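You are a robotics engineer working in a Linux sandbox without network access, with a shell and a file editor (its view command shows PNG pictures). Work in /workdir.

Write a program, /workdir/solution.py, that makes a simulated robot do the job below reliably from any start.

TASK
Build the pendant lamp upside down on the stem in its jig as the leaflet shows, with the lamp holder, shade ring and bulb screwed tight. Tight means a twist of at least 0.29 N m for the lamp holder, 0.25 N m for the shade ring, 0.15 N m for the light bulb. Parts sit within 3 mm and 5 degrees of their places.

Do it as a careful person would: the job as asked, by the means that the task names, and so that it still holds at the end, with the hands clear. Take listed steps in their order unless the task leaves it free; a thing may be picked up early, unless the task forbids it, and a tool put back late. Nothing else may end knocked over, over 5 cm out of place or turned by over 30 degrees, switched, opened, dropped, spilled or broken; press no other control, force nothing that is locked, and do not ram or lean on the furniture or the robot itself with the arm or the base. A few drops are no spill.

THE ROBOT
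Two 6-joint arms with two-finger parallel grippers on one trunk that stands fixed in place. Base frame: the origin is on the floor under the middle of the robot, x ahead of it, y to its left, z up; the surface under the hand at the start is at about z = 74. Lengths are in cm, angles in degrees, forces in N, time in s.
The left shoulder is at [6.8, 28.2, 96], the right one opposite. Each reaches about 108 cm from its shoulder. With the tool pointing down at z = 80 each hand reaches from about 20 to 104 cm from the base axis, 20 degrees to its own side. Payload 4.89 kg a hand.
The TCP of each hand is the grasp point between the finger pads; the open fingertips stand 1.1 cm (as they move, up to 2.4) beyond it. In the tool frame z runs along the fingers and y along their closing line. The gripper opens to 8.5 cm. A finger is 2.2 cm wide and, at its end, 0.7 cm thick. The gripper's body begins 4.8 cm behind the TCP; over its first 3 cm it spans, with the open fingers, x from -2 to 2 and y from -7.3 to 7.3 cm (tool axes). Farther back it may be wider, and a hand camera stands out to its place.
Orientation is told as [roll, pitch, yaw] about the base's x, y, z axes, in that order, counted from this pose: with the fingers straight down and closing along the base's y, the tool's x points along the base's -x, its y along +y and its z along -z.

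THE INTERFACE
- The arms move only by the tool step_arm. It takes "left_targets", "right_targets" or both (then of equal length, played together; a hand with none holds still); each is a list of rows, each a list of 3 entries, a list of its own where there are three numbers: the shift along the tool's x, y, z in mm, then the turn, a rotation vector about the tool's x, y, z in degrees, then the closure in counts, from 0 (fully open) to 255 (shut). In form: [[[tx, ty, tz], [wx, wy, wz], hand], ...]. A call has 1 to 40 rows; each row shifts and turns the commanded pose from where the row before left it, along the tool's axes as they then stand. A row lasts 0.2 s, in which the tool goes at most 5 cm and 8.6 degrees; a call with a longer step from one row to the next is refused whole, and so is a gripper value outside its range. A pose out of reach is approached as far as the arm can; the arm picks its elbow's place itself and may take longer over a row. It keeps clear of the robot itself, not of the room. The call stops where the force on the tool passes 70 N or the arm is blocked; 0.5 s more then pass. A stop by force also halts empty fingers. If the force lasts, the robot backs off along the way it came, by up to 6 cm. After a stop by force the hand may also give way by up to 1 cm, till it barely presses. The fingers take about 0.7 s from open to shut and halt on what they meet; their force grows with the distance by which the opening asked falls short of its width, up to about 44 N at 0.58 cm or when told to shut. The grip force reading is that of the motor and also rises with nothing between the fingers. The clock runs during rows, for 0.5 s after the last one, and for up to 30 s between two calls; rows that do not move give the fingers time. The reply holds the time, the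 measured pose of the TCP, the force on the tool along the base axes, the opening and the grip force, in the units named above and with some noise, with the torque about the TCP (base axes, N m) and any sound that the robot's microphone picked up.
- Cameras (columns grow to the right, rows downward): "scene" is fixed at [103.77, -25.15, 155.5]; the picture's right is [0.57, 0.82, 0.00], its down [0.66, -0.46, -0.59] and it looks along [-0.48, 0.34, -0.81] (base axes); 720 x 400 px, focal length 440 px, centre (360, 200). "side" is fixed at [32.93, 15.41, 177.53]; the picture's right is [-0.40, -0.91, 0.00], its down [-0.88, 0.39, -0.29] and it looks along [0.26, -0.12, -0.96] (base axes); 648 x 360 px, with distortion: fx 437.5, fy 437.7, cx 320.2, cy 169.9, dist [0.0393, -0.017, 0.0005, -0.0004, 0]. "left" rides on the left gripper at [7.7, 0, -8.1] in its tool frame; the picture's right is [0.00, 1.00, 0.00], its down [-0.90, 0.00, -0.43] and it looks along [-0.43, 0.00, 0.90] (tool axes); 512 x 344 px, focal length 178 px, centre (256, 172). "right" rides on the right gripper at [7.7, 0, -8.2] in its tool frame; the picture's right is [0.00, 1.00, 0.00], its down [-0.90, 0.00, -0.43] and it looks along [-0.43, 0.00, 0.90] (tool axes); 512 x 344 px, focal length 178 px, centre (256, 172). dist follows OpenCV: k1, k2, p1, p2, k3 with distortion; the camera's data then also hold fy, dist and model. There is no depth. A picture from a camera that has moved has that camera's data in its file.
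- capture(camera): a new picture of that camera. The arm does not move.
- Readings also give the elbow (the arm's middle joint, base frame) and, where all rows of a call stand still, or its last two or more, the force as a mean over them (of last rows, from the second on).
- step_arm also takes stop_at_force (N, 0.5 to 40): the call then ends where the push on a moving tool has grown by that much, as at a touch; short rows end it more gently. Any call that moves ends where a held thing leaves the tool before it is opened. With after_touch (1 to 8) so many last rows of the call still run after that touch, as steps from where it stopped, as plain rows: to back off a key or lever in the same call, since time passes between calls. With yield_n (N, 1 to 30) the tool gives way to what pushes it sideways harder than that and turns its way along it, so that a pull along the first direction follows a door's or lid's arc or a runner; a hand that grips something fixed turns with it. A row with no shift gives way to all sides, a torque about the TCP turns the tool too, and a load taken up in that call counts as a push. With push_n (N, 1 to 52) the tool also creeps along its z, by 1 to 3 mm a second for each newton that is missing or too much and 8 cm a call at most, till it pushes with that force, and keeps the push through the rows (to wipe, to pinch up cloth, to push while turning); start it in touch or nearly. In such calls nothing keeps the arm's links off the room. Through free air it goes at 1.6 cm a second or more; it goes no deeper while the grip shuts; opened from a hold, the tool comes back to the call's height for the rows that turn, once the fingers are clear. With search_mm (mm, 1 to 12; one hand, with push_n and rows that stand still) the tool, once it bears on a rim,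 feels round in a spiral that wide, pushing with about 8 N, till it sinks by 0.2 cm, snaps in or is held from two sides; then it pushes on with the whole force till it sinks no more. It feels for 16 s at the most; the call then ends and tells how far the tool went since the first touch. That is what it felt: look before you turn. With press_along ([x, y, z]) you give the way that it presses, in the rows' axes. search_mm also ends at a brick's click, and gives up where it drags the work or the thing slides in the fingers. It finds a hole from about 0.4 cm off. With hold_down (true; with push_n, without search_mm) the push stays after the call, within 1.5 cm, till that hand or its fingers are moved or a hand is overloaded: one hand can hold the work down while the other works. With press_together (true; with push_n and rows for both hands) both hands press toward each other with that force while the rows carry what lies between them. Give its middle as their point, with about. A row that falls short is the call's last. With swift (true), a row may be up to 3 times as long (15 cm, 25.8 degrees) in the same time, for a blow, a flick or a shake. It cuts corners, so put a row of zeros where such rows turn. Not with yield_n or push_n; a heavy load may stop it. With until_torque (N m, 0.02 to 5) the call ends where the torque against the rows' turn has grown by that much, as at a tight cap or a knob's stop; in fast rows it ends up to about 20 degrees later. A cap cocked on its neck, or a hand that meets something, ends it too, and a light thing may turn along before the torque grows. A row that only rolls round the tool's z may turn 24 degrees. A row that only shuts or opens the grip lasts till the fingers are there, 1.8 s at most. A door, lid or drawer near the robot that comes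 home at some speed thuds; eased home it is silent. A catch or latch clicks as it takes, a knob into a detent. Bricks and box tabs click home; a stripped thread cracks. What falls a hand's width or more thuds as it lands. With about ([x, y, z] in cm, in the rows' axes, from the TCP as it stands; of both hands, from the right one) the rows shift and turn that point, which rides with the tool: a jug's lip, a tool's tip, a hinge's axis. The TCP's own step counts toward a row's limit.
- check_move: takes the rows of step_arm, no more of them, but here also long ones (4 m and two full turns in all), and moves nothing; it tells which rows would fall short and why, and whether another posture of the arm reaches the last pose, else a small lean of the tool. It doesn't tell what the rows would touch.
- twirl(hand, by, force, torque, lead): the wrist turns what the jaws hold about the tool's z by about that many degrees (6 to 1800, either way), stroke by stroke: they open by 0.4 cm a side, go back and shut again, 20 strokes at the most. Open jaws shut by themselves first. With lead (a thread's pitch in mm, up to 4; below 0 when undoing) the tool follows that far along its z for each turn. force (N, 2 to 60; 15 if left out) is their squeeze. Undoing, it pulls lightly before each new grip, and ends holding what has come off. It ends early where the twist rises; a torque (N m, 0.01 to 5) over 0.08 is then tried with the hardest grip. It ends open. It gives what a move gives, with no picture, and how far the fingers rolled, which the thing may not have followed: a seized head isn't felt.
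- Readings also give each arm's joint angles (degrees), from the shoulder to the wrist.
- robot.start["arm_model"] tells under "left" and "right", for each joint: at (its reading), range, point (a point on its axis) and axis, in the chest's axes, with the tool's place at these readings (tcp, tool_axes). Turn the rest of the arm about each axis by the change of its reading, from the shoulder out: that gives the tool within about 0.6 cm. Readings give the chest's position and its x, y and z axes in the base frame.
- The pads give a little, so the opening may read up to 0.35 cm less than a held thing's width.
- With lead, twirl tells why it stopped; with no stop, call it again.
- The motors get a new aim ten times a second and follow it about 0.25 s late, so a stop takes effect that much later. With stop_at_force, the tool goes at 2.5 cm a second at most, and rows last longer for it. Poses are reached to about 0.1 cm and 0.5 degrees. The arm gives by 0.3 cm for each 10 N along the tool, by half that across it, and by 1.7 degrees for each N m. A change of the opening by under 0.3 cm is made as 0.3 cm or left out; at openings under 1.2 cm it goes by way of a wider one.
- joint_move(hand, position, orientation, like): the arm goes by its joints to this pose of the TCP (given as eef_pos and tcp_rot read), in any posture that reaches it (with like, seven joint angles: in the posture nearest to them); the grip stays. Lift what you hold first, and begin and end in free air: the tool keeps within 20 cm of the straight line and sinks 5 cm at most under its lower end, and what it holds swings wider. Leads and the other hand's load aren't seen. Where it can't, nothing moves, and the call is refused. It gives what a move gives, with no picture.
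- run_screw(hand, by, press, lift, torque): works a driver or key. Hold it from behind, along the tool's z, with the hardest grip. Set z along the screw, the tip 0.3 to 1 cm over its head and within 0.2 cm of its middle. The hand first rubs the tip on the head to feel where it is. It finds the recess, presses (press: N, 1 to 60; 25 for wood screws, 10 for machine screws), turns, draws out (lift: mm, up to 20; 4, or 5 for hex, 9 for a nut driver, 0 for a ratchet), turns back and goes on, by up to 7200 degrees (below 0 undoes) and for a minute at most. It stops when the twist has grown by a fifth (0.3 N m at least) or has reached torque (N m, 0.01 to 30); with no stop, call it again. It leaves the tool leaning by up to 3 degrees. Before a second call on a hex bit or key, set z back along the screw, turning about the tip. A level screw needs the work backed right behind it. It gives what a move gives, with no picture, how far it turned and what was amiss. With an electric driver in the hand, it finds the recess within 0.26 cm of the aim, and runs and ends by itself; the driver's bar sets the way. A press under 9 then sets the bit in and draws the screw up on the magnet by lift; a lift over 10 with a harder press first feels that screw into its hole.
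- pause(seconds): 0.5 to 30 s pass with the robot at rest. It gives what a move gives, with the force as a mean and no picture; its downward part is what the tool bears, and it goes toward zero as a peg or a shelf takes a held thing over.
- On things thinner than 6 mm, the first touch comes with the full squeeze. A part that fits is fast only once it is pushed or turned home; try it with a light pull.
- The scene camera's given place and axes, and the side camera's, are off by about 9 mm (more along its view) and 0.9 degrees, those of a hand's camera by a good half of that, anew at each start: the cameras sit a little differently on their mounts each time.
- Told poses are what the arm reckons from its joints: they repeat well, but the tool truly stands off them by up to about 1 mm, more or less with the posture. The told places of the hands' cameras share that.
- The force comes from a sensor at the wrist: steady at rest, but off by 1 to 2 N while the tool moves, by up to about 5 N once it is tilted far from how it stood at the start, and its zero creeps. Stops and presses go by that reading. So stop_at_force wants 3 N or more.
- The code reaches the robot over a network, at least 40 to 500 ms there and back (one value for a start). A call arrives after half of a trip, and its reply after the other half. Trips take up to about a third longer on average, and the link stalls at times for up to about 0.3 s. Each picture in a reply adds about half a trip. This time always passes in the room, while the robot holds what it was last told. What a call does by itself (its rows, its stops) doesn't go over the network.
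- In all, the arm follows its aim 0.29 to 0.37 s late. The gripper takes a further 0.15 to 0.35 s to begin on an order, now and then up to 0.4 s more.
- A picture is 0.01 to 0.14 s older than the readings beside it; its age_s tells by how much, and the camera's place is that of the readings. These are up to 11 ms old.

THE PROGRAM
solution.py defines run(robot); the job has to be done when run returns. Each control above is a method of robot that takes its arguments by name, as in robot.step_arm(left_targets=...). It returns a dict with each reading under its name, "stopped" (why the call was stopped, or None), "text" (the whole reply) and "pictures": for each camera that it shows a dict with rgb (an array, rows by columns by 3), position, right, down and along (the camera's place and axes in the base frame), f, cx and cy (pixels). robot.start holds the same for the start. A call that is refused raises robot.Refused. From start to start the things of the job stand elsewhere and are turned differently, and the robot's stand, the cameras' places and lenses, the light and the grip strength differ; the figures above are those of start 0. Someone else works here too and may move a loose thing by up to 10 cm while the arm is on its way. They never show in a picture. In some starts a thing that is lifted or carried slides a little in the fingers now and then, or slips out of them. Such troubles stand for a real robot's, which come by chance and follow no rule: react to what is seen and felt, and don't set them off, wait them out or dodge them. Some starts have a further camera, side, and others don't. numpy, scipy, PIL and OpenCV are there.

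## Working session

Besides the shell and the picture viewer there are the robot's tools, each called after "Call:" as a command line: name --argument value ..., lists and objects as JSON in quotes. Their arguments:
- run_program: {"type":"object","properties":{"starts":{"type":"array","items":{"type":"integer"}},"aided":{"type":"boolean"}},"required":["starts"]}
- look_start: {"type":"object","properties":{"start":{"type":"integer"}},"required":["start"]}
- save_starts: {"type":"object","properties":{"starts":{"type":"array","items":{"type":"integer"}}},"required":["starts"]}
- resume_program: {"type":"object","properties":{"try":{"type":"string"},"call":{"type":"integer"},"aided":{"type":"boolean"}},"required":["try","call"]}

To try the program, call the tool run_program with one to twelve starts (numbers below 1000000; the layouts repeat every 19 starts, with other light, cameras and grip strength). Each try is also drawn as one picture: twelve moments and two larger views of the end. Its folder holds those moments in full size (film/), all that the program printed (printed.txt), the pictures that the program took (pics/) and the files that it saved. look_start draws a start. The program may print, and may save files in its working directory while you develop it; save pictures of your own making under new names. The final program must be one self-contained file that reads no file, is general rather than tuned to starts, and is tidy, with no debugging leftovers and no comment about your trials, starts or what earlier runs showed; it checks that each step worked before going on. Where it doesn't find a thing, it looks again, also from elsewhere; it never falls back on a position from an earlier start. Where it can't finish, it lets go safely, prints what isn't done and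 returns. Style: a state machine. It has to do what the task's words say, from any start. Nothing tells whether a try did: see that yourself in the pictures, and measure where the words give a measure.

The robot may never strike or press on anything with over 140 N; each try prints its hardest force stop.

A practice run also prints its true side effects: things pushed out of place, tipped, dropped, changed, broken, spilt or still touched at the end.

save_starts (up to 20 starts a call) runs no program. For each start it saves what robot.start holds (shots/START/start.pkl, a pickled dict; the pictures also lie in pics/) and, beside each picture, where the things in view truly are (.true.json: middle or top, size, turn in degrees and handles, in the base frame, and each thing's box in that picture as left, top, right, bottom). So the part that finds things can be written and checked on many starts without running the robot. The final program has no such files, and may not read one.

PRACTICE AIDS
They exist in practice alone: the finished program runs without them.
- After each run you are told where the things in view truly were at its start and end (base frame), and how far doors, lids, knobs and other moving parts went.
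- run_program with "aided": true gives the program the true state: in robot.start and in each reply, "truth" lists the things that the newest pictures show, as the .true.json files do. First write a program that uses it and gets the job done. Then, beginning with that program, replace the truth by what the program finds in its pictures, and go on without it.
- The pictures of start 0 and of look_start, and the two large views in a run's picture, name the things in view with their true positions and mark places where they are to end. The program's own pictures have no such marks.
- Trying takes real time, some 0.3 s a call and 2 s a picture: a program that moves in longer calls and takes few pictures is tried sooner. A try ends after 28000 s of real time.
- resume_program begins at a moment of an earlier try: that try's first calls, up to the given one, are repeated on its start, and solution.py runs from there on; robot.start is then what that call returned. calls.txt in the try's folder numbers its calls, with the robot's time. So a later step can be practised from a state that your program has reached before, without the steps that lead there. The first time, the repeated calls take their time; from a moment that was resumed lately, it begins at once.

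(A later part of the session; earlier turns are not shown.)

```bash
cd /workdir && cat src/e_plan.py
```

```text
# ------------------------------------------------------------------ planning

MAX_LEAN = 62
STANDOFF = 9.0  # from where the hand comes in along its axis, and how far it draws back


@dataclass
class Hold:
    """A way to hold a part; load is the part in the tool frame."""
    load: Body
    width: float
    cost: float


@dataclass
class Grasp:
    tool: Pose
    hold: Hold
    opening: float
    cost: float


def slant(load):
    """How far the tool has to lean for its load to stand upright."""
    return angle(load.pose.axis, -Z)


def poise(load, tilt):
    """The attitude of the tool that gives its load this tilt with the least lean; None if even that is too much."""
    if abs(slant(load) - tilt) > MAX_LEAN:
        return None
    axis, tilt = load.pose.axis, math.radians(tilt)
    return DOWN @ swing(math.cos(tilt) * axis + math.sin(tilt) * unit(axis[2] * axis - Z), -Z)


def ground_clearance(load, width, R):
    """How far the hand, in this attitude, stays above the lowest point of its load."""
    return (gripper(round(width, 1)).skin @ R[2]).min() - (load.skin @ R[2]).min()


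@lru_cache(maxsize=None)
def holds(shape, tilt=None):
    """The holds from which a part can be put down at this tilt or, with none, built in; the best first."""
    grips, found = GRIPS[shape], []
    for grip, side, pitch in itertools.product(grips, (1, -1), range(-170, 181, 10)):
        pads = Pose((0, side * grip.radius, grip.height), turn(-X * side * grip.lean) @ turn(Y * pitch) @ DOWN)
        for aside, depth in itertools.product((0, 0.6, -0.6, 0.95, -0.95), {grip.depth, max(0.15, grip.depth / 2)}):
            load = Body(shape, (pads @ Pose((aside, 0, depth - fingertip(grip.width)))).inverse())
            R = poise(load, tilt or 0)
            if R is None or side < 0 and not grip.radius or tilt is None and (grip != grips[0] or aside or abs(pitch) > 10):
                continue
            wider = [load.pose(other.height * Z) for other in grips if other.width > grip.width and not grip.radius]
            if any(abs(x) < 1.3 and z < fingertip(grip.width) + 0.1 for x, _, z in wider):
                continue
            floor = STAND.height - BULB_IN_STAND + 0.3 if shape is BULB and not tilt else -0.15
            inside = -load.distance(gripper(round(grip.width, 1)).skin).min()
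            if ground_clearance(load, grip.width, R) > floor and inside < 0.2:
                awkward = (angle(R[:, 2], -Z) / (10 if tilt is None else 50)) ** 2 + 2 * (grip != grips[0])
                found.append(Hold(load, grip.width, awkward + 2 * abs(aside) + 2 * (1 - depth / grip.depth)))
    return sorted(found, key=lambda hold: hold.cost)


class Bench:
    """What is known of the table and of what stands on it."""

    def __init__(self):
        self.table = 74.0
        self.back = 77.0  # the leaflet, which leans away, stands behind this x
        self.jig = self.stand = self.rails = None
        self.loose, self.built = [], []

    def others(self, *skipped):
        bodies = [self.jig, self.stand, self.rails, *self.loose, *self.built]
        return [body for body in bodies if body and body not in skipped]

    def add(self, part):
        self.loose.append(part)
        self.back = max(self.back, part.skin[:, 0].max() + 1)

    def leaflet(self, x):
        """The height under which the leaflet may be met at this x."""
        return self.table + (x - self.back) * 4 / 3

    def room(self, points, bodies):
        """How near the points come to the bodies or to the leaflet; negative if they are in these or in the table."""
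        if points[:, 2].min() < self.table - 0.1:
            return -1.0
        leaflet = 0.6 * (points[:, 2] - self.leaflet(points[:, 0])).min()
        return min([leaflet] + [body.distance(points, 2.0).min() for body in bodies])

    def working_room(self, hand, tool, opening, bodies):
        """The least room round the open hand on its way from above to the standoff and from there in to a pose."""
        room = math.inf
        for back, up, gap in ((0, 0, opening), (1.5, 0, opening), (4, 0, opening), (6.5, 0, opening),
                              (STANDOFF, 0, WIDE), (STANDOFF, 3, WIDE), (STANDOFF, 7, WIDE)):
            room = min(room, self.room(hand.hull(tool.backed(back).shifted(up * Z), gap), bodies))
            if room < -0.05:
                break
        return room

    def fitted(self, hand, part, hold, tool, bodies, slack=0):
        """The grasp with the opening that suits it best; None if there is no room for it."""
        lean = angle(tool.axis, -Z)
        yaw = abs(yaw_of(tool)) if lean < MAX_LEAN + slack else math.inf
        if yaw > MAX_YAW + 1 + slack or self.room(hand.hull(tool, hold.width), bodies) < -0.1:
            return None
        options = []
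        for play in PLAYS:
            opening = hold.width + play
            if part.distance(tool(gripper(round(opening, 1)).skin)).min() > 0.2:
                room = self.working_room(hand, tool, opening, bodies)
                cost = hold.cost + yaw / 100 + (lean / 50) ** 2 + 4 * max(0, 1 - room) + 1.5 * (PLAYS[0] - play)
                options += [Grasp(tool, hold, opening, cost)] if room > 0 else []
                if room > 1:
                    break
        return min(options, key=lambda grasp: grasp.cost, default=None)

    def grasps(self, hand, part, choice, spins=range(0, 360, 10), more=()):
        """The grasps of the part in the chosen holds that leave the hand room, the best first."""
        frames, bodies, queue = [], self.others(part) + list(more), []
        for body in (part, part.flipped()) if part.shape in REVERSIBLE else (part,):
            axis = body.pose.axis
            level = unit(np.cross(Z, axis) if abs(axis[2]) < 0.9999 else np.cross(axis, X))
            R = np.column_stack([np.cross(level, axis), level, axis])
            frames += [Pose(body.pose.p, R @ turn(Z * spin)) for spin in spins]
        for hold in choice:
            while queue and queue[0].cost <= hold.cost:
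                yield queue.pop(0)
            tools = (frame @ hold.load.pose.inverse() for frame in frames)
            queue += filter(None, (self.fitted(hand, part, hold, tool, bodies) for tool in tools))
            queue.sort(key=lambda grasp: grasp.cost)
        yield from queue

    def placements(self, hand, tilt, spot, prefer):
        """The poses of the tool that set its load on a spot at this tilt and leave the hand room, the best first."""
        load, bodies, opening, options = hand.load, self.others(), hand.gap + PLAYS[1], []
        R = poise(load, tilt)
        for spin in () if R is None else range(-MAX_YAW, MAX_YAW + 1, 10):
            tool = lay(load.shape, turn(Z * spin) @ R @ load.pose.R, spot).pose @ load.pose.inverse()
            tool = tool.shifted(np.clip(self.table - hand.hull(tool, opening)[:, 2].min(), 0, 0.7) * Z)
            room = min(self.working_room(hand, tool, opening, bodies),
                       *(self.room(hand.hull(tool.shifted(up * Z), hand.gap), bodies) for up in (2, 5, 9)))
            options += [(prefer(tool) + 4 * max(0, 1 - room), tool)] if room > -0.05 else []
        return [tool for _, tool in sorted(options, key=lambda option: option[0])]

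    def route(self, hand, goal, pace):
        """Waypoints to the goal. An empty hand keeps over the lamp's top; a load goes as low as is clear."""
        def cells(points):
            return tuple(np.clip(2 * (points[:, :2] + (0, 100)), 0, (259, 399)).astype(int).T)

        relief = np.full((260, 400), self.table + (0 if hand.load else 21))
        for body in self.others():
            np.maximum.at(relief, cells(body.skin), body.skin[:, 2])
        relief = cv2.dilate(relief, cv2.getStructuringElement(cv2.MORPH_ELLIPSE, (7, 7)))
        relief = np.maximum(relief, self.leaflet(np.arange(260)[:, None] / 2))
        way, heights = [hand.aim, *between(hand.aim, goal.at_height(hand.aim.p[2]), pace)], []
        for pose in way:
            points = np.r_[hand.hull(pose, hand.gap), pose(hand.load.skin if hand.load else np.empty((0, 3)))]
            heights.append(pose.p[2] + 1.5 + (relief[cells(points)] - points[:, 2]).max())
        heights = maximum_filter1d(heights, 3)
        rise = np.maximum.accumulate(np.maximum(heights, hand.aim.p[2]))
        fall = np.maximum.accumulate(np.maximum(heights, goal.p[2])[::-1])[::-1]
        return [pose.at_height(z) for pose, z in zip(way, np.minimum(rise, fall))] + [goal]

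    def free_spots(self, body, views):
        """Bare places on the table for the body, away from the jig, the nearest first."""
        centre, radius = self.jig.pose.p, body.shape.reach + 2.5
        spots = grid(np.arange(-14, 11, 3.0), np.arange(-45, 46, 3.0), [0]) + centre
        disc = grid(*[np.linspace(-radius, radius, 15)] * 2, [0])
        disc = disc[norm(disc) <= radius]
        for spot in sorted(spots, key=lambda spot: norm(spot - body.middle)):
            patch = spot + disc
            if norm(spot - centre) < 17 + radius / 2 or self.room(patch + 0.5 * Z, self.others(body)) < 0.5:
                continue
            bare = [sample(view.like['table'], view.pixels(patch[None]))[0] * view.shows(patch) for view in views]
            if np.max(bare, 0).mean() > 0.7:
                yield spot
```

```bash
cd /workdir && cat src/f_job.py
```

```text
# ------------------------------------------------------------- state machine

class State(Enum):
    CALIBRATE = auto()  # find the jig, and learn from it how the cameras sit on the hands
    SURVEY = auto()     # look over the whole table
    SEARCH = auto()     # look closely for the parts whose places are not known
    CHOOSE = auto()     # decide which part goes where next, and in which grasp
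    PICK = auto()
    PUT_DOWN = auto()   # set the part on a bare spot of the table, to take it again in a better way
    STAND = auto()      # set the bulb upright in its stand
    MOUNT = auto()      # slip the part on to the lamp
    SCREW = auto()
    UNSCREW = auto()
    INSPECT = auto()    # see that the part is where it was put
    RECOVER = auto()
    FINISH = auto()
    DONE = auto()


VANTAGES = ((62, 0), (54, -25), (70, 25))  # x and yaw of the hands for a look over the table
HOVER = 2.0
STROKES = 11    # of the wrist; more than any of the threads takes
PATIENCE = 10   # with troubles, and with picks, in one step of the leaflet


def put_down_tilts(shape):
    return sorted(RESTS[shape] + ON_EDGE.get(shape, ()))


class Job:
    def __init__(self, robot):
        self.robot, self.bench = robot, Bench()
        self.hands = [Hand(robot, 'left'), Hand(robot, 'right')]
        self.hand = self.hands[0]
        self.vantages = itertools.cycle(VANTAGES)
        self.views = []         # the latest views of the whole table
        self.done = 0           # steps of the leaflet
        self.troubles = self.picks = 0
        self.shunned = []       # poses of the tool from which a pick has failed
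        self.unsure = False     # whether what is known of the held part is in doubt
        self.last_seen = None   # the place of the part that was last handled
        self.part = self.grasp = self.destination = None

    def run(self):
        state = State.CALIBRATE
        while state is not State.DONE:
            try:
                state = getattr(self, state.name.lower())()
            except (Trouble, self.robot.Refused) as trouble:
                print(f'{state.name}: {trouble}')
                self.troubles += 1
                if state is State.FINISH:
                    break
                state = State.RECOVER if self.troubles < PATIENCE + 3 else State.FINISH
        missing = [step.shape.name for step in STEPS[self.done:]]
        print('Not built in: ' + ', '.join(missing) if missing else 'The lamp is built.')

    @property
    def step(self):
        return STEPS[self.done]

    def on_stem(self, height):
        """The present step's part on the lamp, with its foot at this height."""
        return Body(self.step.shape, Pose(self.hand.jig.p + height * Z))

    def height(self):
        """That of the held part's foot over the table."""
        return self.hand.held.pose.p[2] - self.hand.jig.p[2]

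    def is_threaded_on(self, body):
        """Whether the body sits on the lamp as the present step's part does once it has been slipped on."""
        foot = body.middle - body.shape.middle - self.bench.jig.pose.p
        upright = body.tilt < 8 or body.shape in REVERSIBLE and body.tilt > 172
        return (body.shape is self.step.shape and upright and norm(foot[:2]) < 0.45
                and self.step.seat - 0.5 < foot[2] < self.step.lands + 0.3)

    def nearest_hands(self, point):
        return sorted(self.hands, key=lambda hand: -hand.sign * point[1])

    # ---- moving

    def travel(self, hand, goal):
        self.make_way(hand)
        pace = 1.5 if hand.load else 4
        hand.go(*self.bench.route(hand, goal, 0.95 * pace), pace=pace)

    def make_way(self, hand):
        for other in self.hands:
            if other is not hand:
                self.park(other)

    def park(self, hand):
        home = Pose((52, 46 * hand.sign, self.bench.table + 34), attitude(0))
        if not hand.aim.near(home, 1, 10):
            hand.go(*self.bench.route(hand, home, 3.8))

    def bring(self, tilt, spot, hover, prefer, useful=lambda body: True):
        """Brings the load over a spot and lines it up by sight; returns the pose of the tool that sets it down."""
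        hand, chosen = self.hand, None
        for _ in range(4):
            if chosen is None:
                tools = (tool for tool in self.bench.placements(hand, tilt, spot, prefer)
                         if useful(Body(hand.load.shape, tool @ hand.load.pose)))
            else:
                tools = self.bench.placements(hand, tilt, spot, lambda tool: abs(yaw_of(tool) - yaw_of(chosen)) / 20)
            tool = next((t for t in itertools.islice(tools, 8) if hand.reaches(t.shifted(hover * Z), t)), None)
            if tool is None:
                return None
            if chosen is None:
                self.travel(hand, tool.shifted(hover * Z))
            else:
                hand.go(tool.shifted(hover * Z), pace=1)
                if tool.near(chosen, 0.25, 3):
                    break
            chosen = tool
            self.weigh_up_load()
        return tool

    def insert(self, foot, depth, yaw):
        """Lets the upright load down to the foot, on to a stem or into a hole that begins at this depth over it."""
        hand = self.hand
        for attempt in range(3):
            hover = depth + HOVER + attempt
            tool = self.bring(0, foot, hover, lambda tool: abs(yaw_of(tool) - yaw) / 100)
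            if tool is None:
                raise Trouble(f'there is no room to put the {hand.load.shape.name} in its place')
            hand.go(tool.shifted((depth + 0.5) * Z), pace=0.8)
            touched = hand.feel(tool.shifted(-0.7 * Z), 4, 0.15)
            if hand.held.pose.p[2] > foot[2] + 0.15:
                hand.press([hand.aim] * 3, 5, search_mm=3 + attempt)
            if touched and hand.held.pose.p[2] < foot[2] + 0.24:
                return
            hand.go(hand.aim.at_height(tool.p[2] + hover), pace=0.8)
        raise Trouble(f'the {hand.load.shape.name} does not go into its place')

    def regrip(self, yaw):
        """Lets go of the part on its thread and takes it again, square to the stem and with the wrist at this yaw."""
        hand, hold = self.hand, holds(self.step.shape)[0]
        tool = Pose(self.on_stem(self.height()).pose.p, attitude(yaw)).backed(hold.load.pose.p[2])
        hand.release()
        hand.go(Pose(tool.p, attitude(yaw_of(hand.aim))), pace=1)
        hand.play(between(hand.aim, tool, 1, 20))
        hand.take(tool, hold)

    def let_go(self, placed):
        """Leaves the load, which should now be as placed tells."""
        self.hand.release()
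        self.hand.go(self.hand.aim.backed(STANDOFF), pace=1.5)
        self.part, self.last_seen = placed, placed.middle
        if self.unsure:
            return State.SURVEY
        self.bench.add(placed)
        return State.INSPECT

    # ---- looking

    def overview(self):
        (x, yaw), self.views = next(self.vantages), []
        for hand in sorted(self.hands, key=lambda hand: hand is not self.hand):
            for y in (36, 12) if hand.aim.p[1] * hand.sign > 24 else (12, 36):
                self.travel(hand, Pose((x, y * hand.sign, self.bench.table + 34), attitude(yaw * hand.sign)))
                hand.grip(WIDE)
                self.views.append(hand.look())

    def walk_round(self, spot, *skipped):
        """Close views of a spot from up to three sides; the skipped bodies may hide it."""
        hand, bench, views = self.nearest_hands(spot)[0], self.bench, []
        self.make_way(hand)
        for yaws in ((-90, -120, -55), (0, -30, 30), (90, 120, 55)):
            for away, pitch, yaw in itertools.product((19, 23, 28), (-12, 8, -32), yaws):
                goal = looking_at(spot, yaw, pitch, away)
                eye = goal(MOUNT.p)
                hidden = any(b.hit(eye, unit(spot - eye)[None])[0] < away - 2.5 for b in bench.others(*skipped))
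                if not hidden and bench.room(hand.hull(goal, WIDE), bench.others()) > 1.5 and hand.reaches(goal):
                    self.travel(hand, goal)
                    hand.grip(WIDE)
                    views.append(hand.look())
                    break
        return views

    def track_down(self, shape):
        """A part of this shape, wherever and however it lies."""
        bench, views, visited = self.bench, list(self.views), []
        lamp = self.on_stem(self.step.seat).middle
        hint = lamp if self.last_seen is None else self.last_seen
        guesses = [self.on_stem(self.step.lands), self.on_stem(self.step.seat)] if shape is self.step.shape else []
        guesses += [Body(BULB, bench.stand.pose.shifted(BULB_IN_STAND * Z))] if shape is BULB and bench.stand else []
        for _ in range(6):
            spots = sorted(stray_colour(views, shape, bench.others(), bench.table), key=lambda s: norm((s - hint)[:2]))
            spots = spots[:2] + [lamp, np.r_[hint[:2], bench.table + 2]] + spots[2:]
            spot = next((spot for spot in spots if all(norm(spot - old) > 2 for old in visited)), None)
            if spot is None:
                break
            close = self.walk_round(spot)
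            body = find_near(close, shape, spot, bench.others(), guesses) if len(close) > 1 else None
            if body:
                return rested(close, body, bench.others(), bench.table)
            views, visited = views + close, visited + [spot]
        return None

    def realign(self, views):
        """Moves the grasp with the part, as close views show it."""
        bench, part, others = self.bench, self.part, self.bench.others(self.part)
        across = np.arange(-1.2, 1.21, 0.2)
        found = settle(views, best_shift(views, part, others, grid(across, across, [0])), others, NEARLY_FLAT)
        if found.match < FAIR_MATCH:
            raise Trouble(f'the {part.shape.name} is no longer where it was')
        found = rested(views, found, others, bench.table)
        tool = self.grasp.tool.turned(swing(part.pose.axis, found.pose.axis), part.middle)
        tool, part.pose = tool.shifted(found.middle - part.middle), found.pose
        self.grasp = bench.fitted(self.hand, part, self.grasp.hold, tool, others, 5)
        return self.grasp

    def weigh_up_load(self):
        hand = self.hand
        view = hand.look()
        hand.load = Body(hand.load.shape, view.tool.inverse() @ in_fingers(view, hand.held, self.bench.built).pose)

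    # ---- deciding

    def missing(self):
        shapes = [step.shape for step in STEPS[self.done:]]
        for body in self.bench.loose:
            shapes.remove(body.shape)
        return shapes

    def errands(self):
        """The parts to take next, each with whether it is to be built in."""
        bench, centre = self.bench, self.bench.jig.pose.p
        loose = sorted(bench.loose, key=lambda body: norm((body.middle - centre)[:2]))
        if self.step.shape is SHADE and self.picks < PATIENCE - 4:
            # The shade will overhang the table, so what is hard to take beside it is seen to first.
            for body in loose:
                if body.shape is BULB and body.tilt > 35:
                    yield body, False
                elif body.shape in (WASHER, RING) and norm(body.middle - centre) < 20:
                    grasps = bench.grasps(self.hand, body, holds(body.shape)[:1], more=[self.on_stem(self.step.seat)])
                    if not any(grasp.cost < 3 for grasp in grasps):
                        yield body, False
        yield from ((body, True) for body in loose if body.shape is self.step.shape)

    def purposes(self, part, building):
        """Where the part may go, the most useful first: the state that takes it there, the holds and the hands."""
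        hands = self.nearest_hands(part.middle)
        if building:
            yield State.SCREW if self.is_threaded_on(part) else State.MOUNT, holds(part.shape), hands
        if part.shape is BULB and self.bench.stand:
            yield State.STAND, holds(BULB, 0), self.nearest_hands(self.bench.stand.middle)[:1]
        for tilt in put_down_tilts(part.shape):
            yield State.PUT_DOWN, holds(part.shape, tilt), hands

    def plan_grasp(self, hand, part, choice):
        """The best grasp that the hand reaches."""
        refused = []
        for grasp in self.bench.grasps(hand, part, choice):
            if not any(grasp.tool.near(tool, 1.5, 25) for tool in self.shunned + refused):
                self.make_way(hand)
                if hand.reaches(grasp.tool.backed(STANDOFF), grasp.tool):
                    return grasp
                refused.append(grasp.tool)
                if len(refused) == 8:
                    break
        return None

    def leads_on(self, body):
        """Whether a part that is put down like this can then be taken so as to come nearer to upright."""
        hand = self.nearest_hands(self.bench.stand.middle)[0] if body.shape is BULB and self.bench.stand else self.hand
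        better = [tilt for tilt in {0, *put_down_tilts(body.shape)} if tilt < body.tilt - 10]
        if not better or round(body.tilt) in ON_EDGE.get(body.shape, ()):
            return True
        choices = ([hold for hold in holds(body.shape, tilt) if hold.cost < 3] for tilt in better)
        return hand.sign * body.middle[1] > -8 and any(
            grasp.cost < 3.5 for choice in choices for grasp in self.bench.grasps(hand, body, choice, (0, 180)))

    def complete(self):
        print(f'The {self.step.shape.name} is in its place.')
        self.bench.loose.remove(self.part)
        self.bench.built.append(self.on_stem(self.step.seat))
        self.done, self.troubles, self.picks, self.shunned = self.done + 1, 0, 0, []
        return State.CHOOSE

    # ---- the states

    def calibrate(self):
        bench = self.bench
        self.overview()
        turns = [turn(Z * a) for a in (0, -12, 12)]
        pairs = (self.views[:2], self.views[2:])
        jigs = (find_on_table(pair, JIG, turns, [], bench.table, spread=(1, 1, 1, 0.1, 0.1, 5)) for pair in pairs)
        jig = next(filter(None, jigs), None)
        if jig is None:
            raise Trouble('the jig is not to be seen')
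        for hand in self.hands[::-1]:
            goals = [looking_at(jig.pose(2.5 * Z), *way) for way in
                     ((0, 0, 21), (-75, -22, 23), (-75, 12, 20), (0, 15, 21), (75, 12, 20), (75, -22, 23))]
            self.travel(hand, goals[0])
            views = []
            for goal in goals:
                hand.go(goal)
                views.append(hand.look())
            hand.jig = calibrate_camera(hand, views, jig)
        bench.jig = Body(JIG, Pose(np.mean([hand.jig.p for hand in self.hands], 0), self.hand.jig.R))
        bench.table = bench.jig.pose.p[2]
        for shape in sorted(self.missing(), key=lambda shape: (shape is BULB, -shape.reach)):
            turns = [turn(Z * a) @ turn(Y * RESTS[shape][0]) for a in (range(0, 360, 24) if shape is BULB else [0])]
            body = find_on_table(self.views, shape, turns, bench.others(), bench.table, (0, 0.7) if shape is WASHER else (0,))
            if body:
                bench.add(rested(self.views, body, bench.others(), bench.table))
        self.find_fixtures()
        return State.SEARCH if bench.stand and bench.rails else State.SURVEY

    def find_fixtures(self):
        bench, turns = self.bench, [self.bench.jig.pose.R]
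        bench.stand = bench.stand or find_on_table(self.views, STAND, turns, bench.others(), bench.table, spread=FLAT)
        bench.rails = bench.rails or find_on_table(self.views, RAILS, turns, bench.others(), bench.table, spread=FLAT)

    def survey(self):
        bench, self.unsure = self.bench, False
        self.overview()
        bench.loose = [body for body in bench.loose if borne_out(self.views, body, bench.others(body))]
        if bench.stand and not borne_out(self.views, bench.stand, bench.others(bench.stand)):
            bench.stand = None
        self.find_fixtures()
        return State.SEARCH

    def search(self):
        for shape in self.missing():
            body = self.track_down(shape)
            if body:
                self.bench.add(body)
            elif self.troubles < 3:
                raise Trouble(f'the {shape.name} is not to be found')
        return State.CHOOSE

    def choose(self):
        if self.done == len(STEPS) or max(self.troubles, self.picks) >= PATIENCE:
            return State.FINISH
        for self.part, building in self.errands():
            if building and not self.step.pitch and self.is_threaded_on(self.part):
                return self.complete()
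            for self.destination, choice, hands in self.purposes(self.part, building):
                for hand in hands:
                    self.grasp = self.plan_grasp(hand, self.part, choice)
                    if self.grasp:
                        self.hand, self.picks = hand, self.picks + 1
                        return State.PICK
        self.bench.loose, self.shunned = [b for b in self.bench.loose if b.shape is not self.step.shape], []
        raise Trouble(f'no way is seen to take the {self.step.shape.name}')

    def pick(self):
        hand, bench, part = self.hand, self.bench, self.part
        self.last_seen, views = part.middle, []
        self.travel(hand, self.grasp.tool.backed(STANDOFF))
        hand.grip(WIDE)
        try:
            for distance in (3.0, 2.0):
                views.append(hand.look())
                standoff = self.grasp.tool.backed(STANDOFF)
                if not self.realign(views):
                    hand.go(standoff, pace=2)
                    return State.CHOOSE
                hand.grip(self.grasp.opening)
                hand.go(self.grasp.tool.backed(distance), pace=distance - 1)
            tool = self.grasp.tool
            self.shunned.append(tool)
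            if hand.feel(tool, 6, 0.3) and norm(hand.measured.p - tool.p) > 0.3:
                raise Trouble(f'the fingers met something on the way to the {part.shape.name}')
            hand.take(tool, self.grasp.hold)
            self.shunned.pop()
        finally:
            if self.grasp:
                bench.loose.remove(part)
        if self.destination is State.SCREW:
            self.grasp = None
            return State.SCREW
        points = np.r_[hand.hull(tool, hand.gap), hand.held.skin]
        covered = any(bench.room(points + up * Z, bench.others()) < -0.3 for up in (3, 5, 7, 9, 11))
        if hand.feel(tool.backed(STANDOFF) if covered else tool.shifted(2.5 * Z), 12, 0.5):
            hand.go(tool, pace=0.5)
            hand.release()
            self.shunned.append(tool)
            raise Trouble(f'the {part.shape.name} is caught on something')
        self.grasp = None
        self.weigh_up_load()
        return self.destination

    def put_down(self):
        hand, shape = self.hand, self.hand.load.shape
        for tilt in put_down_tilts(shape):
            R = poise(hand.load, tilt)
            if R is None or ground_clearance(hand.load, hand.gap, R) < -0.7:
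                continue
            for spot in self.bench.free_spots(hand.held, self.views):
                tool = self.bring(tilt, spot, HOVER, lambda t: abs(yaw_of(t) - yaw_of(hand.aim)) / 100, self.leads_on)
                if tool:
                    hand.feel(tool.shifted(-0.7 * Z), 3, 0.15)
                    self.unsure |= tilt not in RESTS[shape]
                    return self.let_go(lay(shape, hand.held.pose.R, np.r_[hand.held.middle[:2], self.bench.table]))
        raise Trouble(f'there is no place to put the {shape.name} down')

    def stand(self):
        foot = self.bench.stand.pose(BULB_IN_STAND * Z)
        self.insert(foot, STAND.height - BULB_IN_STAND, 0)
        return self.let_go(Body(BULB, Pose(foot)))

    def mount(self):
        step = self.step
        yaw = MAX_YAW if step.pitch else yaw_of(self.hand.aim)
        self.insert(self.on_stem(step.lands).pose.p, step.entry - step.lands, yaw)
        return State.SCREW if step.pitch else self.let_go(self.on_stem(step.seat))

    def screw(self):
        """Turns in long strokes until the thread resists, then in small steps, reading the torque after each."""
        hand, step, stem = self.hand, self.step, self.hand.jig.p
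        turned, torques = 0, []
        for _ in range(STROKES):
            while (yaw := yaw_of(hand.aim)) > 8 - MAX_YAW:
                if torques:
                    hand.play([hand.aim.turned(turn(-Z * 2), stem)] * 2)
                    torques = (torques + [hand.torque / step.torque])[-10:]
                    if max(torques[-6:]) < 0.5 and len(torques) > 6:
                        torques = []
                elif hand.press([hand.aim.turned(turn(-Z * a), stem) for a in np.arange(8, yaw + MAX_YAW + 1, 8)],
                                4, until_torque=0.1):
                    torques = [0]
                turned += yaw - yaw_of(hand.aim)
                if torques and (torques[-1] > 2.3 or torques[-1] > 1.55 and torques[-2] > 1.1 or min(torques) > 1.15):
                    if self.height() > step.seat + 0.3 and turned / 360 * step.pitch < 0.7 * (step.lands - step.seat):
                        raise Trouble(f'the {step.shape.name} jams before it is down')
                    return self.let_go(self.on_stem(step.seat))
            self.regrip(MAX_YAW)
        raise Trouble(f'the {step.shape.name} does not get tight')

    def unscrew(self):
        """Turns the part back until it comes off under a light pull."""
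        hand, step, stem = self.hand, self.step, self.hand.jig.p
        for _ in range(STROKES):
            start = hand.aim
            if not hand.feel(start.shifted((step.entry + HOVER - self.height()) * Z), 6, 0.3):
                return State.RECOVER
            hand.go(hand.aim.shifted(-0.2 * Z), pace=0.3)
            self.regrip(-MAX_YAW)
            hand.play([hand.aim.turned(turn(Z * a), stem).shifted(step.pitch * a / 360 * Z) for a in range(8, 241, 8)])
        raise Trouble(f'the {step.shape.name} does not come off')

    def inspect(self):
        part, others = self.part, self.bench.others(self.part)
        self.hand.grip(WIDE)
        if not (borne_out([self.hand.look()], part, others) or borne_out(self.walk_round(part.middle, part), part, others)):
            self.bench.loose.remove(part)
            raise Trouble(f'the {part.shape.name} is not where it was put')
        return self.complete() if self.is_threaded_on(part) else State.CHOOSE

    def recover(self):
        """Gets the hand free, with what it holds put down, and has the table looked over again."""
        hand = self.hand
        if hand.load:
            if self.step.pitch and self.is_threaded_on(hand.held):
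                return State.UNSCREW
            self.unsure = True
            only_upright = hand.load.shape is BULB and poise(hand.load, RESTS[BULB][0]) is None
            return State.STAND if only_upright and self.bench.stand else State.PUT_DOWN
        if self.grasp and hand.aim.near(self.grasp.tool, STANDOFF - 1, 20):
            hand.go(self.grasp.tool.backed(STANDOFF), pace=1.5)
        self.last_seen = hand.lost if hand.lost is not None else self.last_seen
        hand.lost = None
        if self.troubles >= PATIENCE:
            return State.FINISH
        return State.SURVEY if self.bench.jig else State.CALIBRATE

    def finish(self):
        for hand in self.hands:
            if hand.load:
                hand.feel(hand.aim.shifted((self.bench.table - hand.held.skin[:, 2].min() - 1) * Z), 4, 0.3)
                hand.release()
                hand.go(hand.aim.backed(STANDOFF), pace=1.5)
        for hand in self.hands:
            self.park(hand)
        return State.DONE


def run(robot):
    Job(robot).run()
```

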